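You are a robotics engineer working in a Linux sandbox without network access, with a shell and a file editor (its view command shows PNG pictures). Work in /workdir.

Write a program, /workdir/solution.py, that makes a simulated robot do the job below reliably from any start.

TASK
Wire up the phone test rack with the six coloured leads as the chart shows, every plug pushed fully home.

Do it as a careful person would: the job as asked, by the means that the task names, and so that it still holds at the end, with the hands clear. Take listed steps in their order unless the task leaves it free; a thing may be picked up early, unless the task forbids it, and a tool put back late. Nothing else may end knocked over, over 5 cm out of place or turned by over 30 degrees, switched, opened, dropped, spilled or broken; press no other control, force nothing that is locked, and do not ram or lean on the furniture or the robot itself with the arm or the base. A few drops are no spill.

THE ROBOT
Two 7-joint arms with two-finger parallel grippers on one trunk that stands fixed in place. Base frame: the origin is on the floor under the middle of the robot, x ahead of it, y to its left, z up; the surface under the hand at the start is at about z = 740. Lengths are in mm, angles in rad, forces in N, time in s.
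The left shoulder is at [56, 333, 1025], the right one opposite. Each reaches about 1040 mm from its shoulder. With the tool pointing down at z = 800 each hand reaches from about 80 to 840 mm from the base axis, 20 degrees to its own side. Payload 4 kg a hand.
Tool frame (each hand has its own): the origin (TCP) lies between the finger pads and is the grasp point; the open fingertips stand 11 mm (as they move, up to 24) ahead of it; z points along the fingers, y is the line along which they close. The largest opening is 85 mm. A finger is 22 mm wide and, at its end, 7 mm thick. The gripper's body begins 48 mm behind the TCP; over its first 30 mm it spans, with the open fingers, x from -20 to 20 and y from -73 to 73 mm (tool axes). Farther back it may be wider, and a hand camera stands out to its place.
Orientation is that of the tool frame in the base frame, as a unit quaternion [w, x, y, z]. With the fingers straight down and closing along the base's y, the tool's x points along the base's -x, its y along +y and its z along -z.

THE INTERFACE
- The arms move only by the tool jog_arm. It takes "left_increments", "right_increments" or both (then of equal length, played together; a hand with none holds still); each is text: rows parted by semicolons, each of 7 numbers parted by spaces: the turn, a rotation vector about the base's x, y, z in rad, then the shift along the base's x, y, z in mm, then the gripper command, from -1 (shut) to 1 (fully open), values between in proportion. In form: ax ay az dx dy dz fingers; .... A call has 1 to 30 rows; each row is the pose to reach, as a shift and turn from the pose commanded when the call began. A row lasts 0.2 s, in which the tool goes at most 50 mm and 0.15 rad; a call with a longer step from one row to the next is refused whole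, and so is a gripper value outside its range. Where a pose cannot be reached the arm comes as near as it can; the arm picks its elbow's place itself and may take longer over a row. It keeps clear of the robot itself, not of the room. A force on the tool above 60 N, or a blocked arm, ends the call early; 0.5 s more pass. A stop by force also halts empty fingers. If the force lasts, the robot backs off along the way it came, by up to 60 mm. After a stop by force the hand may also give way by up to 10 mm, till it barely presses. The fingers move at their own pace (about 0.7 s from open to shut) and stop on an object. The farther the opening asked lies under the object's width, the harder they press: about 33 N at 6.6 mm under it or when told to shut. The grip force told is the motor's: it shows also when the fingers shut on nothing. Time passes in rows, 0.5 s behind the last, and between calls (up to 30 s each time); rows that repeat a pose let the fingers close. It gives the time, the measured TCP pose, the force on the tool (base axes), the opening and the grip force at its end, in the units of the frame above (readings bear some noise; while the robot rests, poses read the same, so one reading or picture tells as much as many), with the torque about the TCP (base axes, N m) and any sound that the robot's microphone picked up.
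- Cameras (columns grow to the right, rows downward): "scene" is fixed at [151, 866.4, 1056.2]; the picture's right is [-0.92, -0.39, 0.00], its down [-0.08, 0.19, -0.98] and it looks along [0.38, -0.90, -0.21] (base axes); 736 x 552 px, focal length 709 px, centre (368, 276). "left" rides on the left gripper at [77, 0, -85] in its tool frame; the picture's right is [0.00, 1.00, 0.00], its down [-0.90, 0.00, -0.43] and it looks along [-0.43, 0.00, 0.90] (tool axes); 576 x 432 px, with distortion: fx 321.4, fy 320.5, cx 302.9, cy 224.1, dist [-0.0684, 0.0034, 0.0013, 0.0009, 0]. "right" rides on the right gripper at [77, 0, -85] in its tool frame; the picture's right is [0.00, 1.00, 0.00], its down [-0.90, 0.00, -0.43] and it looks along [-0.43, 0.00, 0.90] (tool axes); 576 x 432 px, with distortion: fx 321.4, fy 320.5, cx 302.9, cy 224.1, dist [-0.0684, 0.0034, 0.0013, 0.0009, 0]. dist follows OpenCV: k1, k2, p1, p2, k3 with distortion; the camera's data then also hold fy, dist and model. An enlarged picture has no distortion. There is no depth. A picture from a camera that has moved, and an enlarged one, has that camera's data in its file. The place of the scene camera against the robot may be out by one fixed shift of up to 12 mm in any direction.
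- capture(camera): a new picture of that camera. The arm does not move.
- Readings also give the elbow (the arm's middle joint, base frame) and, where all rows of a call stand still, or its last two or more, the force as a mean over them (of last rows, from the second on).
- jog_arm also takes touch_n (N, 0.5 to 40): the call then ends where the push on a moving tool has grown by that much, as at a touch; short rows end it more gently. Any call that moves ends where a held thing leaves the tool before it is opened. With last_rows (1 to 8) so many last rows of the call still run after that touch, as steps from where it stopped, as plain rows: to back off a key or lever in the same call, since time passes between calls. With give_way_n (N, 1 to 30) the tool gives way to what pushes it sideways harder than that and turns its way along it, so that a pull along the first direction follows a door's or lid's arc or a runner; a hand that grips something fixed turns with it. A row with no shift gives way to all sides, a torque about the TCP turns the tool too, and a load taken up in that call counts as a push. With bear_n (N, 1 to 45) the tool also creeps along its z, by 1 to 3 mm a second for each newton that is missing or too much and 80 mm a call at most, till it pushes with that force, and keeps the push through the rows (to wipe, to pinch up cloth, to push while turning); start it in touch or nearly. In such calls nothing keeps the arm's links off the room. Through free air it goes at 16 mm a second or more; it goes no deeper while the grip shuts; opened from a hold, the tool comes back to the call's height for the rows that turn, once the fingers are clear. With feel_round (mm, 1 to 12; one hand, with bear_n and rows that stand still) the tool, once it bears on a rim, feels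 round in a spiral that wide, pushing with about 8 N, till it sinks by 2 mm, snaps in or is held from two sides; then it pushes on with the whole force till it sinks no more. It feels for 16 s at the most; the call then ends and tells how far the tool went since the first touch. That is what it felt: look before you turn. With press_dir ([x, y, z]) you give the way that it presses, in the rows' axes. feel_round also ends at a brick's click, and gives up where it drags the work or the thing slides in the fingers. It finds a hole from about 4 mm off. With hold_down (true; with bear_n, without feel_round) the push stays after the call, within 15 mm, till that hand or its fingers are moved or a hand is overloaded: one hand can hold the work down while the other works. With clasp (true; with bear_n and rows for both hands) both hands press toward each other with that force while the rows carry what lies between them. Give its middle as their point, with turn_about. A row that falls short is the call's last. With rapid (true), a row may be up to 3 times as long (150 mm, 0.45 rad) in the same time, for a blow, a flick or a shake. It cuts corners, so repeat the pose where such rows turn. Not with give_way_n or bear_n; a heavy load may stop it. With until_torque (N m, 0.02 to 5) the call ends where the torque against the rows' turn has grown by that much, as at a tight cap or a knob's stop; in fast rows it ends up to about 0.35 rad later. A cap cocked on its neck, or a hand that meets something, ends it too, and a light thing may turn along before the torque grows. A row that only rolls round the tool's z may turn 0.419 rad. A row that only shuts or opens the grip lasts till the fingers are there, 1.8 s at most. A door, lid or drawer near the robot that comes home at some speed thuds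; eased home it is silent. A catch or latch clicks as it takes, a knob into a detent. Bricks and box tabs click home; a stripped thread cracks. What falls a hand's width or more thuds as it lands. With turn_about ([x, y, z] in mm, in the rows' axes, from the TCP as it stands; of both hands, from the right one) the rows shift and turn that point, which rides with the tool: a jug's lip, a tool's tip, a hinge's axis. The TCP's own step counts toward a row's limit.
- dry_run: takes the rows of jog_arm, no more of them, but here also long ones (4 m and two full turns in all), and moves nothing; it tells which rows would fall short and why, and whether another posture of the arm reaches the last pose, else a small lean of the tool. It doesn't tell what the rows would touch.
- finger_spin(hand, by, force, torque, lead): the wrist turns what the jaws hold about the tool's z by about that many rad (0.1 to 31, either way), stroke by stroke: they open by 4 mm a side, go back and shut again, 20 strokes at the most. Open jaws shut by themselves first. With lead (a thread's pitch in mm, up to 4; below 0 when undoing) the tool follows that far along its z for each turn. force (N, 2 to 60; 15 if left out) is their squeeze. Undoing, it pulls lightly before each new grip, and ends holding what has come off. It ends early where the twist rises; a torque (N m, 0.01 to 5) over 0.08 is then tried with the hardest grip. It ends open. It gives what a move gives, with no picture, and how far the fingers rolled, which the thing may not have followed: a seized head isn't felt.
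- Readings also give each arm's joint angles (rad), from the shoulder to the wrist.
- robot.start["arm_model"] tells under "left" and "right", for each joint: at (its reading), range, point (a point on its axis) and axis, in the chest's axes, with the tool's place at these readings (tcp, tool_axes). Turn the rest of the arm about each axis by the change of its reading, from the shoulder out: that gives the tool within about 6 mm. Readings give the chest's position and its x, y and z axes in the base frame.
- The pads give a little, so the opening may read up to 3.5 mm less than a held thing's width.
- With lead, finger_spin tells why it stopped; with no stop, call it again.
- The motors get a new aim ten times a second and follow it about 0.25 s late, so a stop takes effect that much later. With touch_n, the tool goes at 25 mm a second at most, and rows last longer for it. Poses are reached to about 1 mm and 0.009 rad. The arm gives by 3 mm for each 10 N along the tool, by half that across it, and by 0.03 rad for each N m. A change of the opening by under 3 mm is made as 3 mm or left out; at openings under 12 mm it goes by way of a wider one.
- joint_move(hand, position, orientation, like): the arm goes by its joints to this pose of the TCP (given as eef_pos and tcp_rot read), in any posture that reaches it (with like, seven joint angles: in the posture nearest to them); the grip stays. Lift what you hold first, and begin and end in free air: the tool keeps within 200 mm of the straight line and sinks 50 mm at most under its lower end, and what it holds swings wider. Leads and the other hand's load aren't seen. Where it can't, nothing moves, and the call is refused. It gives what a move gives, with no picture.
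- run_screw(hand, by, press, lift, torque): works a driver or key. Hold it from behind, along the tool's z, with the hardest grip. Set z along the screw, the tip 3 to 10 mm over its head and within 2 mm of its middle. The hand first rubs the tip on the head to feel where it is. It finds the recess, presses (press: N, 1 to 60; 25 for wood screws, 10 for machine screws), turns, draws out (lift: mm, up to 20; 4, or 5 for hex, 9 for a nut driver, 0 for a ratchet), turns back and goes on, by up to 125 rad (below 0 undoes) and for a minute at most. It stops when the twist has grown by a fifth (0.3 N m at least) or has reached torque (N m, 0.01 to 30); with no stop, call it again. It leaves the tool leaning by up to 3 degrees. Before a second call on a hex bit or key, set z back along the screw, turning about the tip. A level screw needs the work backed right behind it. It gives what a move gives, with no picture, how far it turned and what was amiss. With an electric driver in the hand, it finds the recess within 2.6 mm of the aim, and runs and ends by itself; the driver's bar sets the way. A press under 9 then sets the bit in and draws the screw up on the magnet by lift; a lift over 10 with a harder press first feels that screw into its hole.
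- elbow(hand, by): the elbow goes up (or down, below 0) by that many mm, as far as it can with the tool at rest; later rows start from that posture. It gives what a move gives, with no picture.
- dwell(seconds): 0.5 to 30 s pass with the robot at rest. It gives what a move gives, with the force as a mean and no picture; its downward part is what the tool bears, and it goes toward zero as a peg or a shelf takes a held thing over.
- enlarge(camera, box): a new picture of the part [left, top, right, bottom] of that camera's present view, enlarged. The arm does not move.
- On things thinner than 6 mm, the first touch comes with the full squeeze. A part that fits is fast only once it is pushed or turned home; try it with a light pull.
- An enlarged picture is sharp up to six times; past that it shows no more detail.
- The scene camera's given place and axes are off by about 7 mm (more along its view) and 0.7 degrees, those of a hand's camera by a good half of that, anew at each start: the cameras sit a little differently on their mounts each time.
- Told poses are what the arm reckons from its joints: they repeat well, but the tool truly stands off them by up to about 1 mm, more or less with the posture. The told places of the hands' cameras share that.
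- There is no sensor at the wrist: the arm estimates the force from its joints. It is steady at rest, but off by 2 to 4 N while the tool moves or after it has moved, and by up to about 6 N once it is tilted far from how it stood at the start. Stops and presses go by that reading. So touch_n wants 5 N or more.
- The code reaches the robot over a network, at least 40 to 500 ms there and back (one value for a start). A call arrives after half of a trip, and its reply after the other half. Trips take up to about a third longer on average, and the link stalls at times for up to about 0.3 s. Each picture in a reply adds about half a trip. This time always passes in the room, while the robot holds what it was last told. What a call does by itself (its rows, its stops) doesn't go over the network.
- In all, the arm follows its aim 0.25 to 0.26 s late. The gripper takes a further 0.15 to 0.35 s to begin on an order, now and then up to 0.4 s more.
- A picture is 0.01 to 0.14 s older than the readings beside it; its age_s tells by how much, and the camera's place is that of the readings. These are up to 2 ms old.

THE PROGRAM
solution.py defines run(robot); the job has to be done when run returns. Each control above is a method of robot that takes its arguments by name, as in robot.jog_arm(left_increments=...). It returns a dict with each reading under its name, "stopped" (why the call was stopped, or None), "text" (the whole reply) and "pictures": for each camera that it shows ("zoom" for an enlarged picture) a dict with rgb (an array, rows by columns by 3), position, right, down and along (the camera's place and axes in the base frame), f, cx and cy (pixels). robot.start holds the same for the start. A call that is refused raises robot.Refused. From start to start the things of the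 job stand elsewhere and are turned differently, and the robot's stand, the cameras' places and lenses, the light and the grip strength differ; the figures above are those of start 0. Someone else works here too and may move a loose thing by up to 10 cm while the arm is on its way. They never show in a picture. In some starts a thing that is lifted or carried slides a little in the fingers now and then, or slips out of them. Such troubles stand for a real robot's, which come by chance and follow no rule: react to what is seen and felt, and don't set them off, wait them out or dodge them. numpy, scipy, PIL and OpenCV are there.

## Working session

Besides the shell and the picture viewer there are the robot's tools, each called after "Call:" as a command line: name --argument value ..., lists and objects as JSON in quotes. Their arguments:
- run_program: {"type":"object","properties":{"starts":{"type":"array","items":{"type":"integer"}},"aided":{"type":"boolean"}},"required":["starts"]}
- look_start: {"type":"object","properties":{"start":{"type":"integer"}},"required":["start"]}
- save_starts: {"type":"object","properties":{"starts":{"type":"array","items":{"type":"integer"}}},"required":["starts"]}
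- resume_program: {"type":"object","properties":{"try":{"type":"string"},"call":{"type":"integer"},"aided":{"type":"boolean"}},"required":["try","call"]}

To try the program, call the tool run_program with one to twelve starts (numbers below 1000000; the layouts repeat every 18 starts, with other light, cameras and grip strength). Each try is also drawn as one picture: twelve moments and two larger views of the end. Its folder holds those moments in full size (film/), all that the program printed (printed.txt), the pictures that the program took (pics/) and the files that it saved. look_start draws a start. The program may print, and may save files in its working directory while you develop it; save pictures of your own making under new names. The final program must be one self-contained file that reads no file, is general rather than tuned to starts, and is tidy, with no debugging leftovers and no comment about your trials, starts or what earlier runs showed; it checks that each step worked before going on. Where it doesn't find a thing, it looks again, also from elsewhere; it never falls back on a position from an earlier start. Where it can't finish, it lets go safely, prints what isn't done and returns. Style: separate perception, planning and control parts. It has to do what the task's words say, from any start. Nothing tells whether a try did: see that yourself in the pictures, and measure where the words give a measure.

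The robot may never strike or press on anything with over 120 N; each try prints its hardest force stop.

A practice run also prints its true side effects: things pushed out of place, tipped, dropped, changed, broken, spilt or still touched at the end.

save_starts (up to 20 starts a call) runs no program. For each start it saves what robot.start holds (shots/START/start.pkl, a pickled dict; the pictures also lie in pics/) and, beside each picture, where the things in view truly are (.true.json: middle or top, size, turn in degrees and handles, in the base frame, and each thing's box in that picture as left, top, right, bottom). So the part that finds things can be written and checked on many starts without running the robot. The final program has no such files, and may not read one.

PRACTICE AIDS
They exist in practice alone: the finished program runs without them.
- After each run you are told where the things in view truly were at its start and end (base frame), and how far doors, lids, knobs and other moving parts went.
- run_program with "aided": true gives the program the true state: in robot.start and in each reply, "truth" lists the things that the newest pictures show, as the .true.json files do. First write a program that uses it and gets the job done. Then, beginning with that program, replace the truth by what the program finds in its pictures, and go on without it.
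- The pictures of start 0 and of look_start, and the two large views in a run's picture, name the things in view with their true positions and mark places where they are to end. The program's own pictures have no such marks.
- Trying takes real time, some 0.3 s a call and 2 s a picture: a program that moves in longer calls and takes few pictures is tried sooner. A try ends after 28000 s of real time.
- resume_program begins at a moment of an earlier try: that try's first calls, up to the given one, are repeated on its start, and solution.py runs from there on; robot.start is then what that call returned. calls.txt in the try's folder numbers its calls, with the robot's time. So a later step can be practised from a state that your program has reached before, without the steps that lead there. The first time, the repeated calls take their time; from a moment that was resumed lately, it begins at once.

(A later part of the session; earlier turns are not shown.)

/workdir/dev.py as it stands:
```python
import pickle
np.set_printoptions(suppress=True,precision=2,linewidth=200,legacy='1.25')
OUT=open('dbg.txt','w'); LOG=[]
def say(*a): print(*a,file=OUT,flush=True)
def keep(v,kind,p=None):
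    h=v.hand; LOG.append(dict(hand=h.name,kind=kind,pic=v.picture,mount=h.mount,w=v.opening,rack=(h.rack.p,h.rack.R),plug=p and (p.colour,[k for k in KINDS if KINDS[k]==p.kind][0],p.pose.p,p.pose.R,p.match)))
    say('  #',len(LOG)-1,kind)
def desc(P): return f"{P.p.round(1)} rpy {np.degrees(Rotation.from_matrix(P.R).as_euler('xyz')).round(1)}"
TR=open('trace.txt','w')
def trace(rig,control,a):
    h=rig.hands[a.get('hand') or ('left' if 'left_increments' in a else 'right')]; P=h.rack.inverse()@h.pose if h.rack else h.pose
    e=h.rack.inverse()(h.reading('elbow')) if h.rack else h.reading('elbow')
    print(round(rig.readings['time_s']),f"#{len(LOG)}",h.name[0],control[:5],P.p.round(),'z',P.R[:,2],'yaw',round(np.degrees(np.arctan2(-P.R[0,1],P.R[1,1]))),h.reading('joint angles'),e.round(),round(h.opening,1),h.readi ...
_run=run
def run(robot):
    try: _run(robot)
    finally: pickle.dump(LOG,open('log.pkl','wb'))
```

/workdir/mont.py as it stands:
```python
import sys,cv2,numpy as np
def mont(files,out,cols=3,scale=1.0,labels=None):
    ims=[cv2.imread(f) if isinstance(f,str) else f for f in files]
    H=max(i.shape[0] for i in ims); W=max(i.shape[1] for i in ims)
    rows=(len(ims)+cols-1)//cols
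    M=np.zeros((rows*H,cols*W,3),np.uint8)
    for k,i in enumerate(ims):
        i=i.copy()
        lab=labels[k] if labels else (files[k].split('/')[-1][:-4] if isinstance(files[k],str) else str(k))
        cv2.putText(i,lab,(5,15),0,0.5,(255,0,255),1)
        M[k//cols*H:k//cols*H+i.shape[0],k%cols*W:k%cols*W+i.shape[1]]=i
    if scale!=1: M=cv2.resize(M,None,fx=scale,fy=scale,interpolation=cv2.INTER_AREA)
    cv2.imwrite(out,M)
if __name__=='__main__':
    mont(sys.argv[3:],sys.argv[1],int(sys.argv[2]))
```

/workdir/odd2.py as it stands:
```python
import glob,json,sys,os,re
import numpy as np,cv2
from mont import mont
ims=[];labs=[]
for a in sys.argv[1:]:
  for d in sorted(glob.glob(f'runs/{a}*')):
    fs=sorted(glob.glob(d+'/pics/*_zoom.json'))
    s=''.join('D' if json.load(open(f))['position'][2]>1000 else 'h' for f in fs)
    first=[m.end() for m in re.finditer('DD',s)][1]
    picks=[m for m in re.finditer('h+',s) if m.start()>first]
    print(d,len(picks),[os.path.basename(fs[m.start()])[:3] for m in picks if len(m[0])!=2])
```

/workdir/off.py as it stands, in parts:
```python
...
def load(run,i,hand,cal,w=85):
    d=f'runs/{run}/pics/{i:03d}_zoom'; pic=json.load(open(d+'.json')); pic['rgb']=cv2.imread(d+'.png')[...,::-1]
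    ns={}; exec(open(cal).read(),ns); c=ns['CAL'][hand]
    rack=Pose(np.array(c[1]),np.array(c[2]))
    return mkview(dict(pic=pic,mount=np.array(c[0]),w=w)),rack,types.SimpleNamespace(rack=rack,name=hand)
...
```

View /workdir/v/a.png

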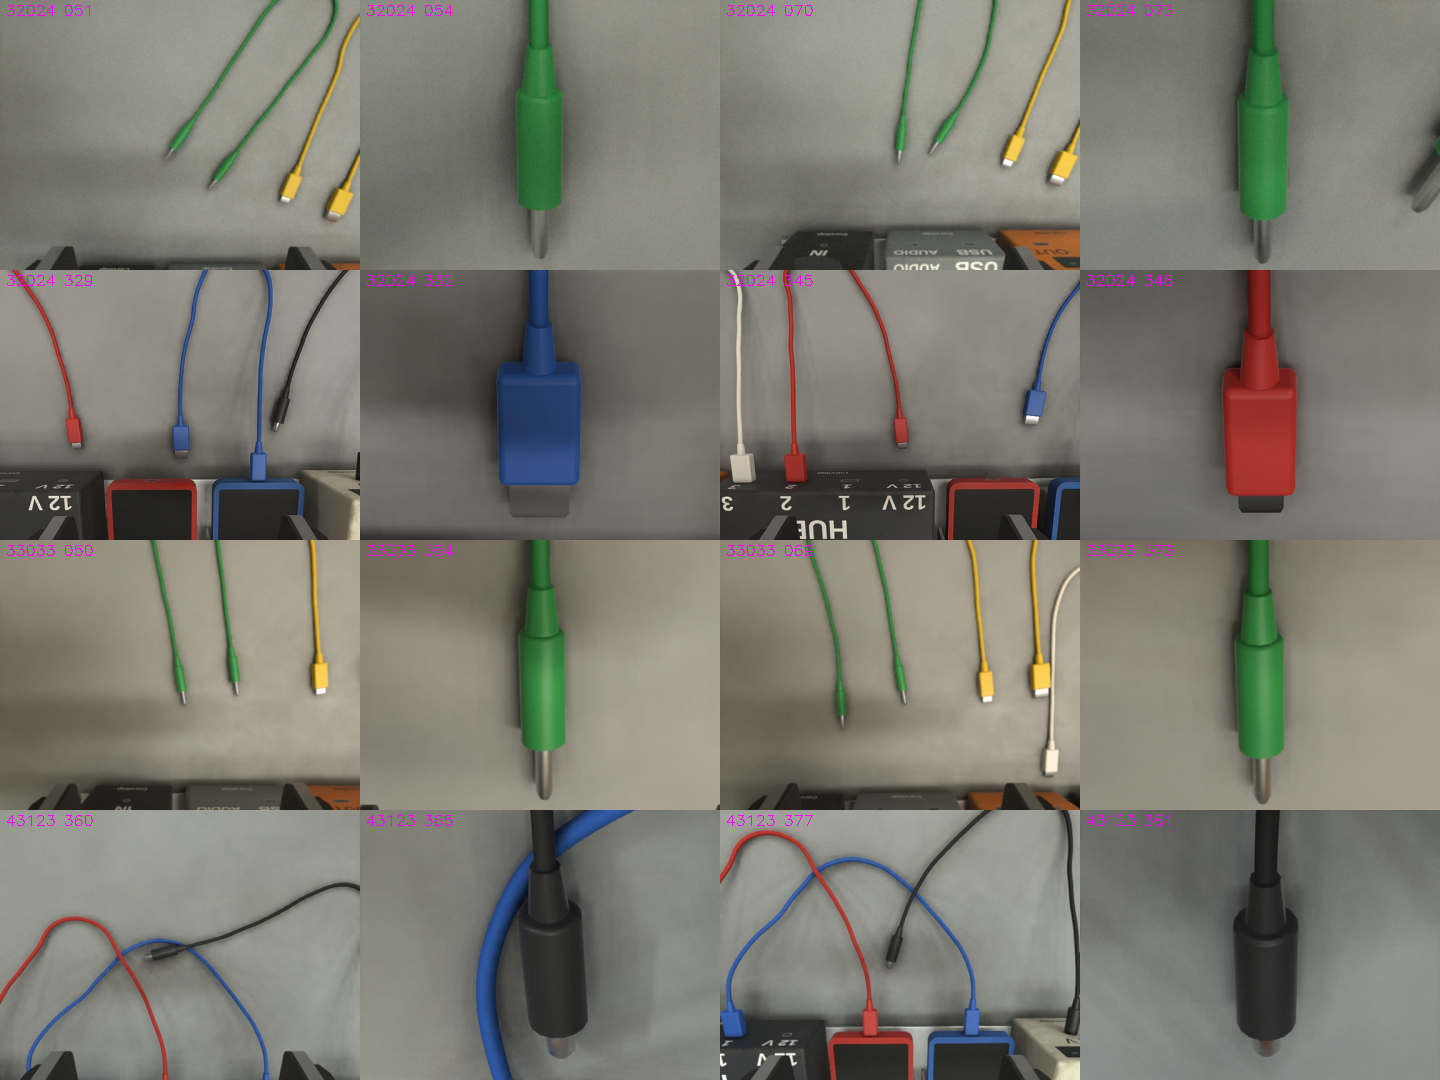

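Call:
run_program --starts '[50012,51020,52028,53026,54034,55021,56018,57009,58018,59015,60021,61035]'

```text
start 50012: the program ran to its end; ended at 762 s after 473 calls; force stops 0; side effects: none; picture: runs/046_start50012/film.png
truly, at the start (base frame, mm): black lead middle [363.0, 267.0, 742.0]; black barrel plug middle [461.0, 314.0, 745.0], turned -78.0 degrees; black barrel plug middle [472.0, 263.0, 745.0], turned -78.0 degrees; blue lead middle [311.0, 115.0, 742.0]; blue slim plug middle [412.0, 152.0, 744.0], turned -84.0 degrees; blue wide plug middle [418.0, 100.0, 744.0], turned -84.0 degrees; red lead middle [427.0, 125.0, 744.0]; red slim plug middle [531.0, 147.0, 744.0], turned -93.0 degrees; red wide plug middle [530.0, 95.0, 744.0], turned -93.0 degrees; white lead middle [403.0, -58.0, 743.0]; white wide plug middle [504.0, -20.0, 744.0], turned -75.0 degrees; white slim plug middle [509.0, -57.0, 744.0], turned -78.0 degrees; yellow lead middle [415.0, -110.0, 742.0]; yellow wide plug middle [525.0, -123.0, 744.0], turned -106.0 degrees; yellow slim plug middle [503.0, -166.0, 744.0], turned -106.0 degrees; green lead middle [402.0, -336.0, 742.0]
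truly, at the end (base frame, mm): black lead middle [490.0, 237.0, 769.0]; black barrel plug middle [562.0, 382.0, 785.0], turned -89.0 degrees; black barrel plug middle [562.0, 126.0, 785.0], turned -90.0 degrees; blue lead middle [478.0, 183.0, 766.0]; blue slim plug middle [561.0, 292.0, 785.0], turned -89.0 degrees; blue wide plug middle [562.0, 80.0, 784.0], turned -90.0 degrees; red lead middle [467.0, 131.0, 763.0]; red slim plug middle [561.0, 202.0, 784.0], turned -90.0 degrees; red wide plug middle [562.0, 35.0, 785.0], turned -91.0 degrees; white lead middle [459.0, -42.0, 764.0]; white wide plug middle [562.0, -10.0, 785.0], turned -90.0 degrees; white slim plug middle [561.0, -71.0, 785.0], turned -90.0 degrees; yellow lead middle [459.0, -150.0, 764.0]; yellow wide plug middle [562.0, -117.0, 785.0], turned -90.0 degrees; yellow slim plug middle [561.0, -180.0, 785.0], turned -90.0 degrees; green lead middle [459.0, -267.0, 764.0]
All twelve plugs are home.

start 51020: the program ran to its end; ended at 639 s after 409 calls; force stops 0; side effects: none; picture: runs/046_start51020/film.png
truly, at the start (base frame, mm): black lead middle [363.0, 266.0, 742.0]; black barrel plug middle [461.0, 314.0, 745.0], turned -78.0 degrees; black barrel plug middle [472.0, 263.0, 745.0], turned -78.0 degrees; blue lead middle [311.0, 115.0, 742.0]; blue slim plug middle [412.0, 151.0, 744.0], turned -84.0 degrees; blue wide plug middle [418.0, 100.0, 744.0], turned -84.0 degrees; red lead middle [427.0, 124.0, 744.0]; red slim plug middle [531.0, 147.0, 744.0], turned -93.0 degrees; red wide plug middle [530.0, 95.0, 744.0], turned -93.0 degrees; white lead middle [403.0, -59.0, 743.0]; white wide plug middle [504.0, -20.0, 744.0], turned -75.0 degrees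; white slim plug middle [509.0, -57.0, 744.0], turned -78.0 degrees; yellow lead middle [415.0, -110.0, 742.0]; yellow wide plug middle [525.0, -123.0, 744.0], turned -106.0 degrees; yellow slim plug middle [503.0, -166.0, 744.0], turned -106.0 degrees; green lead middle [402.0, -336.0, 742.0]
truly, at the end (base frame, mm): black lead middle [482.0, 253.0, 766.0]; black barrel plug middle [562.0, 382.0, 785.0], turned -90.0 degrees; black barrel plug middle [562.0, 126.0, 785.0], turned -91.0 degrees; blue lead middle [473.0, 185.0, 763.0]; blue slim plug middle [561.0, 292.0, 785.0], turned -90.0 degrees; blue wide plug middle [562.0, 80.0, 785.0], turned -90.0 degrees; red lead middle [465.0, 117.0, 762.0]; red slim plug middle [561.0, 202.0, 785.0], turned -90.0 degrees; red wide plug middle [562.0, 35.0, 785.0], turned -90.0 degrees; white lead middle [459.0, -42.0, 764.0]; white wide plug middle [562.0, -10.0, 784.0], turned -90.0 degrees; white slim plug middle [561.0, -71.0, 785.0], turned -90.0 degrees; yellow lead middle [459.0, -150.0, 764.0]; yellow wide plug middle [562.0, -117.0, 785.0], turned -90.0 degrees; yellow slim plug middle [561.0, -180.0, 785.0], turned -90.0 degrees; green lead middle [459.0, -267.0, 764.0]
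All twelve plugs are home.

start 52028: the program ran to its end; ended at 911 s after 559 calls; force stops 0; side effects: none; picture: runs/046_start52028/film.png
truly, at the start (base frame, mm): black lead middle [363.0, 267.0, 742.0]; black barrel plug middle [461.0, 314.0, 745.0], turned -78.0 degrees; black barrel plug middle [472.0, 263.0, 745.0], turned -78.0 degrees; blue lead middle [311.0, 115.0, 742.0]; blue slim plug middle [412.0, 152.0, 744.0], turned -84.0 degrees; blue wide plug middle [418.0, 100.0, 744.0], turned -84.0 degrees; red lead middle [427.0, 125.0, 744.0]; red slim plug middle [531.0, 147.0, 744.0], turned -93.0 degrees; red wide plug middle [530.0, 95.0, 744.0], turned -93.0 degrees; white lead middle [403.0, -58.0, 743.0]; white wide plug middle [504.0, -20.0, 744.0], turned -75.0 degrees; white slim plug middle [509.0, -57.0, 744.0], turned -78.0 degrees; yellow lead middle [415.0, -110.0, 742.0]; yellow wide plug middle [525.0, -123.0, 744.0], turned -106.0 degrees; yellow slim plug middle [503.0, -166.0, 744.0], turned -106.0 degrees; green lead middle [402.0, -336.0, 742.0]
truly, at the end (base frame, mm): black lead middle [498.0, 225.0, 775.0]; black barrel plug middle [562.0, 382.0, 785.0], turned -88.0 degrees; black barrel plug middle [561.0, 126.0, 784.0], turned -88.0 degrees; blue lead middle [479.0, 179.0, 768.0]; blue slim plug middle [560.0, 292.0, 785.0], turned -89.0 degrees; blue wide plug middle [562.0, 80.0, 785.0], turned -90.0 degrees; red lead middle [465.0, 125.0, 762.0]; red slim plug middle [561.0, 202.0, 784.0], turned -90.0 degrees; red wide plug middle [562.0, 36.0, 785.0], turned -92.0 degrees; white lead middle [459.0, -42.0, 764.0]; white wide plug middle [562.0, -10.0, 785.0], turned -90.0 degrees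; white slim plug middle [561.0, -71.0, 784.0], turned -90.0 degrees; yellow lead middle [459.0, -150.0, 764.0]; yellow wide plug middle [562.0, -117.0, 785.0], turned -90.0 degrees; yellow slim plug middle [561.0, -180.0, 785.0], turned -90.0 degrees; green lead middle [459.0, -267.0, 764.0]
All twelve plugs are home.

start 53026: the program ran to its end; ended at 723 s after 475 calls; force stops 0; side effects: none; picture: runs/046_start53026/film.png
truly, at the start (base frame, mm): black lead middle [259.0, 223.0, 742.0]; black barrel plug middle [359.0, 266.0, 745.0], turned -81.0 degrees; black barrel plug middle [368.0, 215.0, 745.0], turned -81.0 degrees; blue lead middle [372.0, 291.0, 743.0]; blue slim plug middle [479.0, 289.0, 744.0], turned -108.0 degrees; blue wide plug middle [464.0, 239.0, 744.0], turned -108.0 degrees; red lead middle [352.0, 91.0, 742.0]; red slim plug middle [452.0, 134.0, 744.0], turned -79.0 degrees; red wide plug middle [460.0, 85.0, 744.0], turned -83.0 degrees; white lead middle [319.0, 48.0, 743.0]; white wide plug middle [426.0, 21.0, 744.0], turned -117.0 degrees; white slim plug middle [398.0, -23.0, 744.0], turned -119.0 degrees; yellow lead middle [303.0, -128.0, 742.0]; yellow wide plug middle [411.0, -113.0, 744.0], turned -96.0 degrees; yellow slim plug middle [404.0, -165.0, 744.0], turned -96.0 degrees; green lead middle [337.0, -291.0, 742.0]
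truly, at the end (base frame, mm): black lead middle [433.0, 256.0, 768.0]; black barrel plug middle [512.0, 382.0, 785.0], turned -89.0 degrees; black barrel plug middle [512.0, 126.0, 784.0], turned -90.0 degrees; blue lead middle [422.0, 184.0, 764.0]; blue slim plug middle [511.0, 292.0, 785.0], turned -90.0 degrees; blue wide plug middle [512.0, 80.0, 785.0], turned -90.0 degrees; red lead middle [416.0, 118.0, 763.0]; red slim plug middle [511.0, 202.0, 785.0], turned -90.0 degrees; red wide plug middle [512.0, 35.0, 785.0], turned -90.0 degrees; white lead middle [409.0, -42.0, 764.0]; white wide plug middle [512.0, -10.0, 785.0], turned -90.0 degrees; white slim plug middle [511.0, -71.0, 785.0], turned -90.0 degrees; yellow lead middle [409.0, -150.0, 764.0]; yellow wide plug middle [512.0, -117.0, 785.0], turned -90.0 degrees; yellow slim plug middle [511.0, -180.0, 785.0], turned -90.0 degrees; green lead middle [409.0, -269.0, 764.0]
All twelve plugs are home.

start 54034: the program ran to its end; ended at 741 s after 423 calls; force stops 0; side effects: none; picture: runs/046_start54034/film.png
truly, at the start (base frame, mm): black lead middle [259.0, 223.0, 742.0]; black barrel plug middle [359.0, 266.0, 745.0], turned -81.0 degrees; black barrel plug middle [368.0, 215.0, 745.0], turned -81.0 degrees; blue lead middle [372.0, 291.0, 743.0]; blue slim plug middle [479.0, 289.0, 744.0], turned -108.0 degrees; blue wide plug middle [464.0, 239.0, 744.0], turned -108.0 degrees; red lead middle [352.0, 91.0, 742.0]; red slim plug middle [452.0, 134.0, 744.0], turned -79.0 degrees; red wide plug middle [460.0, 85.0, 744.0], turned -83.0 degrees; white lead middle [319.0, 48.0, 743.0]; white wide plug middle [426.0, 21.0, 744.0], turned -117.0 degrees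; white slim plug middle [398.0, -23.0, 744.0], turned -119.0 degrees; yellow lead middle [303.0, -128.0, 742.0]; yellow wide plug middle [411.0, -113.0, 744.0], turned -96.0 degrees; yellow slim plug middle [404.0, -165.0, 744.0], turned -96.0 degrees; green lead middle [337.0, -291.0, 742.0]
truly, at the end (base frame, mm): black lead middle [433.0, 256.0, 769.0]; black barrel plug middle [512.0, 382.0, 785.0], turned -89.0 degrees; black barrel plug middle [512.0, 126.0, 785.0], turned -90.0 degrees; blue lead middle [422.0, 184.0, 765.0]; blue slim plug middle [511.0, 292.0, 785.0], turned -90.0 degrees; blue wide plug middle [512.0, 80.0, 785.0], turned -90.0 degrees; red lead middle [416.0, 118.0, 763.0]; red slim plug middle [511.0, 202.0, 785.0], turned -90.0 degrees; red wide plug middle [512.0, 35.0, 785.0], turned -90.0 degrees; white lead middle [409.0, -42.0, 765.0]; white wide plug middle [512.0, -10.0, 785.0], turned -90.0 degrees; white slim plug middle [511.0, -71.0, 785.0], turned -90.0 degrees; yellow lead middle [409.0, -150.0, 764.0]; yellow wide plug middle [512.0, -117.0, 785.0], turned -90.0 degrees; yellow slim plug middle [511.0, -180.0, 785.0], turned -90.0 degrees; green lead middle [409.0, -269.0, 764.0]
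All twelve plugs are home.

start 55021: the program ran to its end; ended at 605 s after 372 calls; force stops 0; side effects: none; picture: runs/046_start55021/film.png
truly, at the start (base frame, mm): black lead middle [380.0, 95.0, 743.0]; black barrel plug middle [490.0, 118.0, 745.0], turned -92.0 degrees; black barrel plug middle [483.0, 65.0, 745.0], turned -91.0 degrees; blue lead middle [449.0, 51.0, 742.0]; blue slim plug middle [556.0, 66.0, 744.0], turned -96.0 degrees; blue wide plug middle [552.0, 14.0, 744.0], turned -96.0 degrees; red lead middle [422.0, -56.0, 742.0]; red slim plug middle [530.0, -56.0, 744.0], turned -104.0 degrees; red wide plug middle [519.0, -107.0, 744.0], turned -104.0 degrees; white lead middle [442.0, -185.0, 742.0]; white wide plug middle [551.0, -180.0, 744.0], turned -101.0 degrees; white slim plug middle [540.0, -231.0, 744.0], turned -101.0 degrees; yellow lead middle [427.0, -363.0, 743.0]; yellow wide plug middle [513.0, -293.0, 744.0], turned -61.0 degrees; yellow slim plug middle [530.0, -341.0, 744.0], turned -65.0 degrees; green lead middle [409.0, -424.0, 743.0]
truly, at the end (base frame, mm): black lead middle [532.0, 104.0, 768.0]; black barrel plug middle [612.0, 232.0, 785.0], turned -89.0 degrees; black barrel plug middle [612.0, -24.0, 786.0], turned -91.0 degrees; blue lead middle [523.0, 37.0, 763.0]; blue slim plug middle [611.0, 142.0, 785.0], turned -90.0 degrees; blue wide plug middle [612.0, -70.0, 785.0], turned -90.0 degrees; red lead middle [515.0, -31.0, 763.0]; red slim plug middle [611.0, 52.0, 785.0], turned -90.0 degrees; red wide plug middle [612.0, -115.0, 785.0], turned -90.0 degrees; white lead middle [509.0, -191.0, 764.0]; white wide plug middle [612.0, -160.0, 785.0], turned -90.0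 degrees; white slim plug middle [611.0, -221.0, 785.0], turned -90.0 degrees; yellow lead middle [513.0, -322.0, 766.0]; yellow wide plug middle [612.0, -267.0, 785.0], turned -90.0 degrees; yellow slim plug middle [611.0, -330.0, 785.0], turned -90.0 degrees; green lead middle [510.0, -407.0, 765.0]
All twelve plugs are home.

start 56018: the program ran to its end; ended at 615 s after 397 calls; force stops 0; side effects: none; picture: runs/046_start56018/film.png
truly, at the start (base frame, mm): black lead middle [290.0, 273.0, 742.0]; black barrel plug middle [382.0, 332.0, 745.0], turned -71.0 degrees; black barrel plug middle [399.0, 282.0, 745.0], turned -71.0 degrees; blue lead middle [336.0, 200.0, 742.0]; blue slim plug middle [439.0, 229.0, 744.0], turned -89.0 degrees; blue wide plug middle [442.0, 177.0, 744.0], turned -89.0 degrees; red lead middle [325.0, 66.0, 742.0]; red slim plug middle [432.0, 75.0, 744.0], turned -99.0 degrees; red wide plug middle [425.0, 23.0, 744.0], turned -99.0 degrees; white lead middle [282.0, -47.0, 742.0]; white wide plug middle [390.0, -28.0, 744.0], turned -83.0 degrees; white slim plug middle [383.0, -67.0, 744.0], turned -87.0 degrees; yellow lead middle [300.0, -121.0, 742.0]; yellow wide plug middle [408.0, -131.0, 744.0], turned -110.0 degrees; yellow slim plug middle [390.0, -181.0, 744.0], turned -109.0 degrees; green lead middle [274.0, -207.0, 742.0]
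truly, at the end (base frame, mm): black lead middle [382.0, 196.0, 770.0]; black barrel plug middle [462.0, 332.0, 785.0], turned -89.0 degrees; black barrel plug middle [462.0, 76.0, 785.0], turned -90.0 degrees; blue lead middle [378.0, 147.0, 766.0]; blue slim plug middle [461.0, 242.0, 785.0], turned -90.0 degrees; blue wide plug middle [462.0, 30.0, 785.0], turned -90.0 degrees; red lead middle [366.0, 66.0, 762.0]; red slim plug middle [461.0, 152.0, 785.0], turned -90.0 degrees; red wide plug middle [462.0, -15.0, 785.0], turned -90.0 degrees; white lead middle [359.0, -92.0, 764.0]; white wide plug middle [462.0, -60.0, 785.0], turned -90.0 degrees; white slim plug middle [461.0, -121.0, 785.0], turned -90.0 degrees; yellow lead middle [359.0, -199.0, 764.0]; yellow wide plug middle [462.0, -167.0, 785.0], turned -90.0 degrees; yellow slim plug middle [461.0, -230.0, 785.0], turned -90.0 degrees; green lead middle [359.0, -319.0, 764.0]
All twelve plugs are home.

start 57009: the program ran to its end; ended at 591 s after 408 calls; force stops 0; side effects: none; picture: runs/046_start57009/film.png
truly, at the start (base frame, mm): black lead middle [319.0, 201.0, 742.0]; black barrel plug middle [426.0, 222.0, 745.0], turned -93.0 degrees; black barrel plug middle [424.0, 170.0, 745.0], turned -93.0 degrees; blue lead middle [260.0, 85.0, 743.0]; blue slim plug middle [358.0, 134.0, 744.0], turned -71.0 degrees; blue wide plug middle [365.0, 86.0, 745.0], turned -76.0 degrees; red lead middle [314.0, 34.0, 742.0]; red slim plug middle [422.0, 42.0, 744.0], turned -95.0 degrees; red wide plug middle [413.0, -8.0, 744.0], turned -100.0 degrees; white lead middle [334.0, -135.0, 742.0]; white wide plug middle [438.0, -105.0, 744.0], turned -88.0 degrees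; white slim plug middle [439.0, -157.0, 744.0], turned -88.0 degrees; yellow lead middle [255.0, -215.0, 742.0]; yellow wide plug middle [356.0, -175.0, 744.0], turned -82.0 degrees; yellow slim plug middle [362.0, -227.0, 744.0], turned -82.0 degrees; green lead middle [258.0, -353.0, 742.0]
truly, at the end (base frame, mm): black lead middle [382.0, 154.0, 768.0]; black barrel plug middle [462.0, 282.0, 785.0], turned -89.0 degrees; black barrel plug middle [462.0, 26.0, 785.0], turned -90.0 degrees; blue lead middle [373.0, 86.0, 765.0]; blue slim plug middle [461.0, 192.0, 785.0], turned -90.0 degrees; blue wide plug middle [462.0, -20.0, 785.0], turned -90.0 degrees; red lead middle [366.0, 19.0, 763.0]; red slim plug middle [461.0, 102.0, 785.0], turned -90.0 degrees; red wide plug middle [462.0, -65.0, 785.0], turned -90.0 degrees; white lead middle [359.0, -139.0, 765.0]; white wide plug middle [462.0, -110.0, 785.0], turned -90.0 degrees; white slim plug middle [461.0, -171.0, 785.0], turned -90.0 degrees; yellow lead middle [359.0, -250.0, 764.0]; yellow wide plug middle [462.0, -217.0, 785.0], turned -90.0 degrees; yellow slim plug middle [461.0, -280.0, 785.0], turned -90.0 degrees; green lead middle [359.0, -369.0, 765.0]
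All twelve plugs are home.

start 58018: the program ran to its end; ended at 625 s after 359 calls; force stops 0; side effects: none; picture: runs/046_start58018/film.png
truly, at the start (base frame, mm): black lead middle [418.0, 217.0, 742.0]; black barrel plug middle [522.0, 249.0, 745.0], turned -86.0 degrees; black barrel plug middle [526.0, 197.0, 745.0], turned -86.0 degrees; blue lead middle [372.0, 154.0, 742.0]; blue slim plug middle [480.0, 161.0, 744.0], turned -101.0 degrees; blue wide plug middle [471.0, 109.0, 744.0], turned -101.0 degrees; red lead middle [401.0, -73.0, 742.0]; red slim plug middle [488.0, -15.0, 744.0], turned -65.0 degrees; red wide plug middle [510.0, -55.0, 744.0], turned -69.0 degrees; white lead middle [438.0, -168.0, 742.0]; white wide plug middle [538.0, -129.0, 744.0], turned -80.0 degrees; white slim plug middle [547.0, -179.0, 744.0], turned -84.0 degrees; yellow lead middle [439.0, -289.0, 742.0]; yellow wide plug middle [541.0, -251.0, 744.0], turned -83.0 degrees; yellow slim plug middle [546.0, -303.0, 744.0], turned -83.0 degrees; green lead middle [375.0, -429.0, 742.0]
truly, at the end (base frame, mm): black lead middle [483.0, 143.0, 769.0]; black barrel plug middle [562.0, 282.0, 785.0], turned -89.0 degrees; black barrel plug middle [562.0, 26.0, 785.0], turned -90.0 degrees; blue lead middle [477.0, 99.0, 766.0]; blue slim plug middle [561.0, 192.0, 785.0], turned -90.0 degrees; blue wide plug middle [562.0, -20.0, 785.0], turned -90.0 degrees; red lead middle [467.0, 10.0, 764.0]; red slim plug middle [561.0, 102.0, 785.0], turned -90.0 degrees; red wide plug middle [562.0, -65.0, 785.0], turned -90.0 degrees; white lead middle [459.0, -139.0, 764.0]; white wide plug middle [562.0, -110.0, 785.0], turned -90.0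 degrees; white slim plug middle [561.0, -171.0, 785.0], turned -90.0 degrees; yellow lead middle [459.0, -247.0, 764.0]; yellow wide plug middle [562.0, -217.0, 785.0], turned -90.0 degrees; yellow slim plug middle [561.0, -280.0, 785.0], turned -90.0 degrees; green lead middle [459.0, -370.0, 764.0]
All twelve plugs are home.

start 59015: the program ran to its end; ended at 589 s after 387 calls; force stops 0; side effects: none; picture: runs/046_start59015/film.png
truly, at the start (base frame, mm): black lead middle [315.0, 205.0, 742.0]; black barrel plug middle [423.0, 218.0, 745.0], turned -97.0 degrees; black barrel plug middle [417.0, 167.0, 745.0], turned -97.0 degrees; blue lead middle [411.0, 156.0, 743.0]; blue slim plug middle [519.0, 151.0, 744.0], turned -107.0 degrees; blue wide plug middle [505.0, 101.0, 744.0], turned -107.0 degrees; red lead middle [439.0, 40.0, 744.0]; red slim plug middle [547.0, 60.0, 744.0], turned -93.0 degrees; red wide plug middle [541.0, 9.0, 744.0], turned -92.0 degrees; white lead middle [367.0, -9.0, 743.0]; white wide plug middle [467.0, -48.0, 744.0], turned -123.0 degrees; white slim plug middle [438.0, -91.0, 744.0], turned -126.0 degrees; yellow lead middle [357.0, -195.0, 742.0]; yellow wide plug middle [466.0, -188.0, 744.0], turned -100.0 degrees; yellow slim plug middle [455.0, -239.0, 744.0], turned -100.0 degrees; green lead middle [425.0, -372.0, 742.0]
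truly, at the end (base frame, mm): black lead middle [482.0, 204.0, 765.0]; black barrel plug middle [562.0, 332.0, 785.0], turned -89.0 degrees; black barrel plug middle [561.0, 76.0, 785.0], turned -90.0 degrees; blue lead middle [473.0, 139.0, 763.0]; blue slim plug middle [561.0, 242.0, 785.0], turned -89.0 degrees; blue wide plug middle [562.0, 30.0, 785.0], turned -91.0 degrees; red lead middle [466.0, 63.0, 763.0]; red slim plug middle [561.0, 152.0, 785.0], turned -90.0 degrees; red wide plug middle [562.0, -15.0, 785.0], turned -90.0 degrees; white lead middle [472.0, -53.0, 767.0]; white wide plug middle [562.0, -59.0, 785.0], turned -90.0 degrees; white slim plug middle [561.0, -121.0, 785.0], turned -90.0 degrees; yellow lead middle [459.0, -200.0, 764.0]; yellow wide plug middle [562.0, -167.0, 785.0], turned -90.0 degrees; yellow slim plug middle [561.0, -230.0, 785.0], turned -90.0 degrees; green lead middle [459.0, -319.0, 764.0]
All twelve plugs are home.

start 60021: the program ran to its end; ended at 521 s after 360 calls; force stops 0; side effects: none; picture: runs/046_start60021/film.png
truly, at the start (base frame, mm): black lead middle [331.0, 181.0, 739.0]; black barrel plug middle [437.0, 219.0, 745.0], turned -74.0 degrees; black barrel plug middle [433.0, 179.0, 745.0], turned -77.0 degrees; blue lead middle [439.0, 90.0, 742.0]; blue slim plug middle [550.0, 103.0, 744.0], turned -92.0 degrees; blue wide plug middle [537.0, 53.0, 744.0], turned -99.0 degrees; red lead middle [464.0, -12.0, 743.0]; red slim plug middle [569.0, 15.0, 744.0], turned -82.0 degrees; red wide plug middle [568.0, -28.0, 744.0], turned -87.0 degrees; white lead middle [454.0, -66.0, 743.0]; white wide plug middle [561.0, -80.0, 744.0], turned -108.0 degrees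; white slim plug middle [543.0, -129.0, 744.0], turned -111.0 degrees; yellow lead middle [380.0, -271.0, 742.0]; yellow wide plug middle [468.0, -207.0, 744.0], turned -68.0 degrees; yellow slim plug middle [486.0, -256.0, 744.0], turned -68.0 degrees; green lead middle [466.0, -351.0, 742.0]
truly, at the end (base frame, mm): black lead middle [532.0, 152.0, 769.0]; black barrel plug middle [612.0, 282.0, 785.0], turned -90.0 degrees; black barrel plug middle [612.0, 26.0, 785.0], turned -90.0 degrees; blue lead middle [523.0, 87.0, 763.0]; blue slim plug middle [611.0, 192.0, 785.0], turned -90.0 degrees; blue wide plug middle [612.0, -20.0, 785.0], turned -90.0 degrees; red lead middle [517.0, 8.0, 764.0]; red slim plug middle [611.0, 102.0, 785.0], turned -90.0 degrees; red wide plug middle [612.0, -65.0, 785.0], turned -90.0 degrees; white lead middle [519.0, -106.0, 767.0]; white wide plug middle [612.0, -110.0, 785.0], turned -90.0 degrees; white slim plug middle [611.0, -171.0, 785.0], turned -90.0 degrees; yellow lead middle [509.0, -250.0, 764.0]; yellow wide plug middle [612.0, -217.0, 785.0], turned -90.0 degrees; yellow slim plug middle [611.0, -280.0, 785.0], turned -90.0 degrees; green lead middle [509.0, -369.0, 764.0]
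All twelve plugs are home.

start 61035: the program ran to its end; ended at 634 s after 362 calls; force stops 0; side effects: none; picture: runs/046_start61035/film.png
truly, at the start (base frame, mm): black lead middle [430.0, 238.0, 742.0]; black barrel plug middle [539.0, 242.0, 745.0], turned -102.0 degrees; black barrel plug middle [528.0, 191.0, 745.0], turned -102.0 degrees; blue lead middle [339.0, 7.0, 742.0]; blue slim plug middle [443.0, 35.0, 744.0], turned -89.0 degrees; blue wide plug middle [445.0, -17.0, 744.0], turned -89.0 degrees; red lead middle [450.0, -4.0, 743.0]; red slim plug middle [525.0, 71.0, 744.0], turned -105.0 degrees; red wide plug middle [512.0, 21.0, 744.0], turned -105.0 degrees; white lead middle [387.0, -121.0, 742.0]; white wide plug middle [495.0, -105.0, 744.0], turned -95.0 degrees; white slim plug middle [489.0, -157.0, 744.0], turned -95.0 degrees; yellow lead middle [416.0, -227.0, 743.0]; yellow wide plug middle [530.0, -208.0, 744.0], turned -92.0 degrees; yellow slim plug middle [510.0, -260.0, 744.0], turned -85.0 degrees; green lead middle [336.0, -276.0, 742.0]
truly, at the end (base frame, mm): black lead middle [484.0, 154.0, 764.0]; black barrel plug middle [562.0, 282.0, 785.0], turned -90.0 degrees; black barrel plug middle [562.0, 26.0, 785.0], turned -90.0 degrees; blue lead middle [473.0, 86.0, 762.0]; blue slim plug middle [561.0, 192.0, 785.0], turned -90.0 degrees; blue wide plug middle [562.0, -20.0, 784.0], turned -90.0 degrees; red lead middle [480.0, -11.0, 764.0]; red slim plug middle [561.0, 102.0, 785.0], turned -90.0 degrees; red wide plug middle [562.0, -65.0, 785.0], turned -90.0 degrees; white lead middle [459.0, -142.0, 764.0]; white wide plug middle [562.0, -110.0, 785.0], turned -90.0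 degrees; white slim plug middle [561.0, -171.0, 785.0], turned -90.0 degrees; yellow lead middle [464.0, -273.0, 766.0]; yellow wide plug middle [562.0, -217.0, 785.0], turned -90.0 degrees; yellow slim plug middle [561.0, -280.0, 785.0], turned -90.0 degrees; green lead middle [460.0, -357.0, 765.0]
All twelve plugs are home.
```

```bash
cd /workdir && python odd2.py 046 && python - <<'E'
import cv2,glob,os,json
from mont import mont
d='runs/046_start52028/pics/'
fs=[f for f in sorted(glob.glob(d+'*_zoom.png')) if json.load(open(f[:-3]+'json'))['position'][2]>1000]
print([os.path.basename(f)[:3] for f in fs])
fs=[f for f in fs if int(os.path.basename(f)[:3])>190][:-3]
mont([cv2.resize(cv2.imread(f),(320,240),interpolation=cv2.INTER_AREA) for f in fs],'v/a.png',6,1,[os.path.basename(f)[:3] for f in fs])
E
```

```text
runs/046_start50012 15 ['343', '444', '461']
runs/046_start51020 14 ['389', '403']
runs/046_start52028 18 ['343', '389', '442', '540', '558']
runs/046_start53026 16 ['344', '401', '433', '465']
runs/046_start54034 14 ['346', '402']
runs/046_start55021 13 ['364']
runs/046_start56018 14 ['061', '334']
runs/046_start57009 15 ['056', '075', '400']
runs/046_start58018 12 []
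runs/046_start59015 12 []
runs/046_start60021 12 []
runs/046_start61035 12 []
['028', '031', '048', '050', '053', '086', '114', '142', '170', '199', '228', '256', '284', '312', '338', '340', '356', '383', '386', '401', '403', '419', '421', '437', '439', '453', '469', '499', '501', '518', '520', '535', '537', '553', '555', '571', '597', '599', '601', '605', '607', '609']
```

View /workdir/v/a.png

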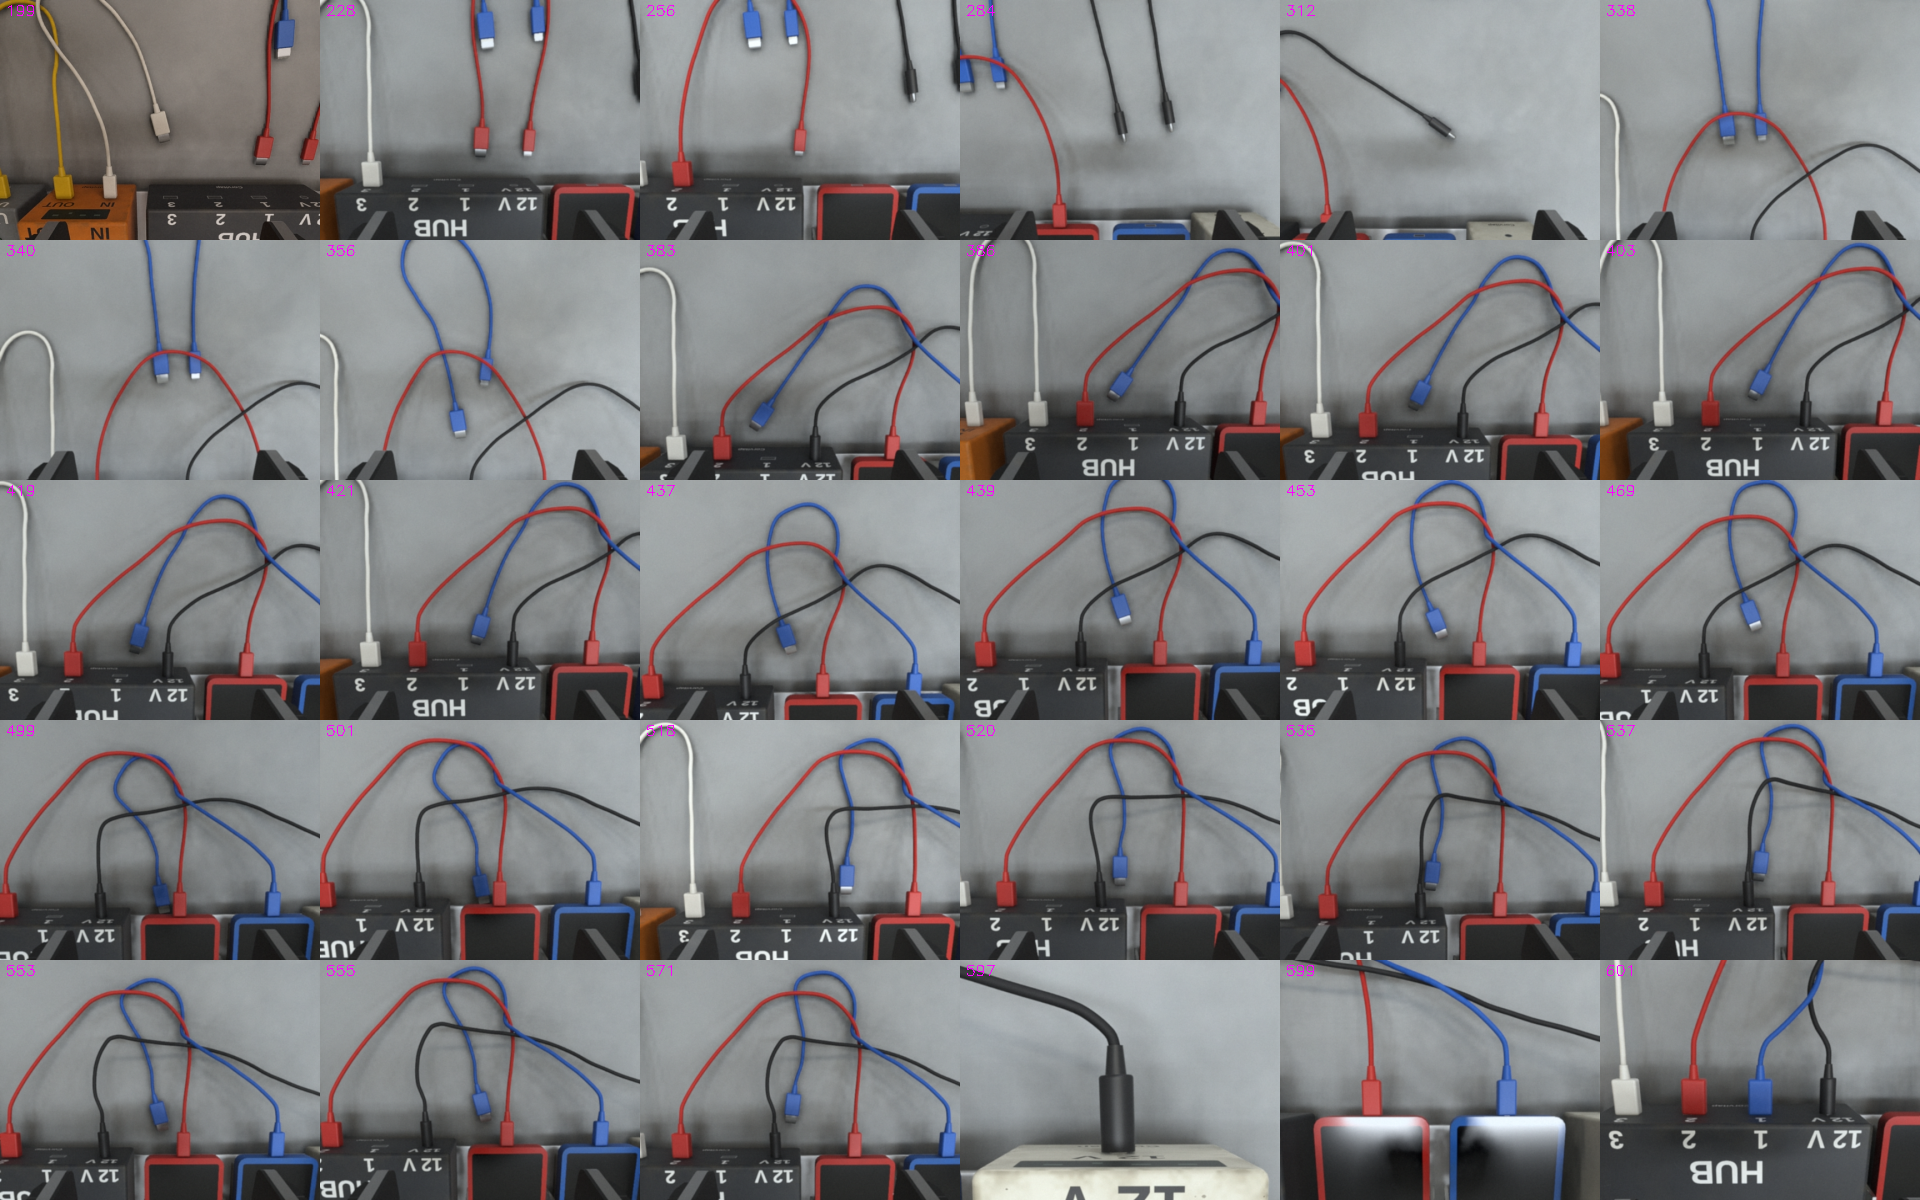

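```bash
cd /workdir && grep -n "crowded" -r src dev.py ex*.py; sed -n '/^class Plug/,/^def /p' src/b_model.py; sed -n '/^class Scan/,$p' src/e_leads.py; cat ed.py build.py; ls shots | head -30; ls shots/$(ls shots | head -1) shots/$(ls shots | head -1)/pics
```

```text
src/e_leads.py:24:    crowded: bool = False   # whether a loose lead lies where the fingertips would land
src/m_planning.py:222:        hindrance = 20 * buries(plug, socket, waiting) + 2 * overhung + 8 * plug.crowded
src/r_job.py:81:                plug.crowded = bool(scan.cover(cords, plug.pose(landing_points(plug.kind))) > 0.04)
src/r_job.py:138:        say(plug.colour, socket, round(plug.match, 2), plug.crowded, desc(plug.pose), self.rig.readings["time_s"], hand.name[0])  #dbg
class Scan:
    """What a picture from above shows on the bench, as maps of 1 mm cells in the rack's frame.
    What lies in the given boxes, the rack and the plugs in it, is left out."""

    def __init__(self, view, rack, boxes):
        self.view, self.rack, self.eye = view, rack, rack.inverse()(view.pose.p)
        self.corner = np.round(self.eye[:2]) - [260, 230]
        cells = np.stack(np.meshgrid(np.arange(421.0), np.arange(461.0), indexing="ij"), -1) + self.corner
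        points = rack(np.dstack([cells, np.full(cells.shape[:2], MAP_LEVEL)]))
        picture, self.seen = view.warp(points)
        self.seen &= (view.warp(points, view.gripper_mask())[0] == 0) & (cells[..., 0] > BENCH_FRONT + 8)
        blank = np.uint8(~self.seen)
        for low, high in boxes:
            corners = self.cells(block(*np.column_stack([low - 2, high + 2])))
            cv2.fillConvexPoly(blank, cv2.convexHull(np.int32(np.round(corners[:, ::-1]))), 1)
        picture[blank > 0] = bench_grey(view.rgb)
        bench = cv2.medianBlur(np.uint8(picture), 61) + np.float32(1)
        relative = np.where(blank[..., None], 1, picture / bench)
        self.layers = {colour: hue_strength(relative, colour) for colour in CHART if colour in HUES}
        headroom = np.minimum(250 / bench.max(axis=2) - 1, 0.2).clip(0.04)
        self.layers["white"] = ramp(relative.min(axis=2) - 1, 0.3 * headroom, headroom)
        self.layers["black"] = ramp(relative.max(axis=2), 0.7, 0.5) * ramp(np.ptp(relative, axis=2), 0.25, 0.15)

    def cords(self, colours, besides):
        """The map of the leads of these colours, without one plug and the first of its cord."""
        total = np.zeros(self.seen.shape, np.float32)
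        for colour in colours:
            layer = long_parts(self.layers[colour])
            if colour == besides.colour:
                half = besides.kind.width / 2 + 3
                own = besides.pose([[x, side * y, z] for x, y in ((16, half), (-26, half), (-70, 12))
                                    for side in (-1, 1) for z in (-4, 5)])
                cv2.fillConvexPoly(layer, cv2.convexHull(np.int32(self.cells(own)[:, ::-1])), 0.0)
            total = np.maximum(total, layer)
        return total

    def cells(self, points):
        """Where in the maps points show (rack frame), also those that stand above the bench."""
        rays = points - self.eye
        return self.eye[:2] + rays[..., :2] * (MAP_LEVEL - self.eye[2]) / rays[..., 2:] - self.corner

    def cover(self, layer, points):
        """For each set of points (rack frame), the share that a map covers."""
        cells = self.cells(points)[..., ::-1]
        values = self.view.sample(cells.reshape(-1, *cells.shape[-2:]), np.float32(layer))
        return values.mean(axis=-1).reshape(cells.shape[:-2])

    def plugs(self, colour, kinds):
        """The plugs of this colour and these kinds that lie in full view on the bench (rack frame)."""
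        layer = np.float32(self.layers[colour])
        thick = cv2.GaussianBlur(layer, (0, 0), 3.0)
        candidates, found = [], []
        while thick.max() > 0.6 and len(candidates) < 60:
            row, column = np.unravel_index(thick.argmax(), thick.shape)
            cv2.circle(thick, (int(column), int(row)), 18, 0, -1)
            patch = cv2.getRectSubPix(layer, (85, 85), (float(column), float(row)))
            for kind in kinds:
                candidates += [fit_plug(self.view, Plug(colour, kind, self.rack @ pose), LYING)
                               for pose in likely_poses(patch, self.corner + [row, column], kind)]
        for plug in candidates:
            plug.pose = self.rack.inverse() @ plug.pose
            plug.match *= 1.0 if next(self.follow_cord(plug), None) else 0.7
        for plug in sorted(candidates, key=lambda plug: -plug.match):
            if plug.match > 0.5 and all(np.linalg.norm(plug.middle - other.middle) > 15 for other in found):
                found.append(plug)
        return [plug for plug in found if self.shows(plug)]

    def follow_cord(self, plug):
        """Poses on a plug's cord, 5 mm apart, from its sleeve backwards and each facing the plug."""
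        layer = self.layers[plug.colour]
        pose, turns = plug.pose.nudged([SLEEVE_END + 5, 0, 0, 0, 0, 0]), np.linspace(-0.4, 0.4, 9)
        for _ in range(24):
            ways = [Pose(pose.p, heading(pose.yaw + turn)) for turn in turns]
            cover = self.cover(layer, np.array([way(block(np.arange(-14, -2), [-1, 0, 1], [0])) for way in ways]))
            if cover.max() < 0.35:
                return
            pose = ways[np.argmax(cover - 0.1 * np.abs(turns))].nudged([-5, 0, 0, 0, 0, 0])
            yield pose

    def shows(self, plug):
        cells = np.int32(self.cells(plug.pose([[x, y, 0] for x in (1, -36) for y in (-11, 11)])))
        return np.all((cells >= 0) & (cells < self.seen.shape)) and self.seen[tuple(cells.T)].all()


def find_seated(view, rack, name, expected):
    """The plug that belongs in this socket as the picture shows it there, relative to its home, or None.
    Less of its outline will do where it is expected."""
    colour, kind = socket_colour(name), socket_kind(name)
    home = rack @ Pose(socket_place(name), np.eye(3))
    plug = max((fit_plug(view, Plug(colour, kind, home.shifted(-gap * rack.R[:, 0])), SEATED) for gap in (0, 3, 6, 9)),
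               key=lambda plug: plug.match)
    keep(view, "seated", plug)  #dbg
    plug.pose = home.inverse() @ plug.pose
    say(" seated", name, round(plug.match, 2), desc(plug.pose))  #dbg
    entered = plug.pose.p[0] > -kind.nose[0] and np.abs(plug.pose.p[1:]).max() < 2.5
    return plug if entered and plug.match > (0.35 if expected else 0.45) else None
def sub(f,a,b):
    s=open(f).read(); assert s.count(a)==1,(f,a,s.count(a)); open(f,'w').write(s.replace(a,b))
P='src/p_control.py'; J='src/r_job.py'; M='src/m_planning.py'; L='src/e_leads.py'; R='src/d_rack.py'; B='src/b_model.py'; V='src/c_views.py'
import glob,sys,re
src=''.join(open(f).read() for f in sorted(glob.glob('/workdir/src/*.py')))
clean=''.join(l for l in src.splitlines(True) if '#dbg' not in l)
open('/workdir/lib.py','w').write(clean)
if len(sys.argv)>1:
    out=src+'\n\n'+''.join(open(f).read() for f in sys.argv[1:])
else: out=clean
open('/workdir/solution.py','w').write(out)
0
1
10
11
12
13
14
15
16
17
2
3
4
5
6
7
8
9
shots/0:
pics
start.pkl

shots/0/pics:
000_left.json
000_left.png
000_left.true.json
000_right.json
000_right.png
000_right.true.json
000_scene.json
000_scene.png
000_scene.true.json
```

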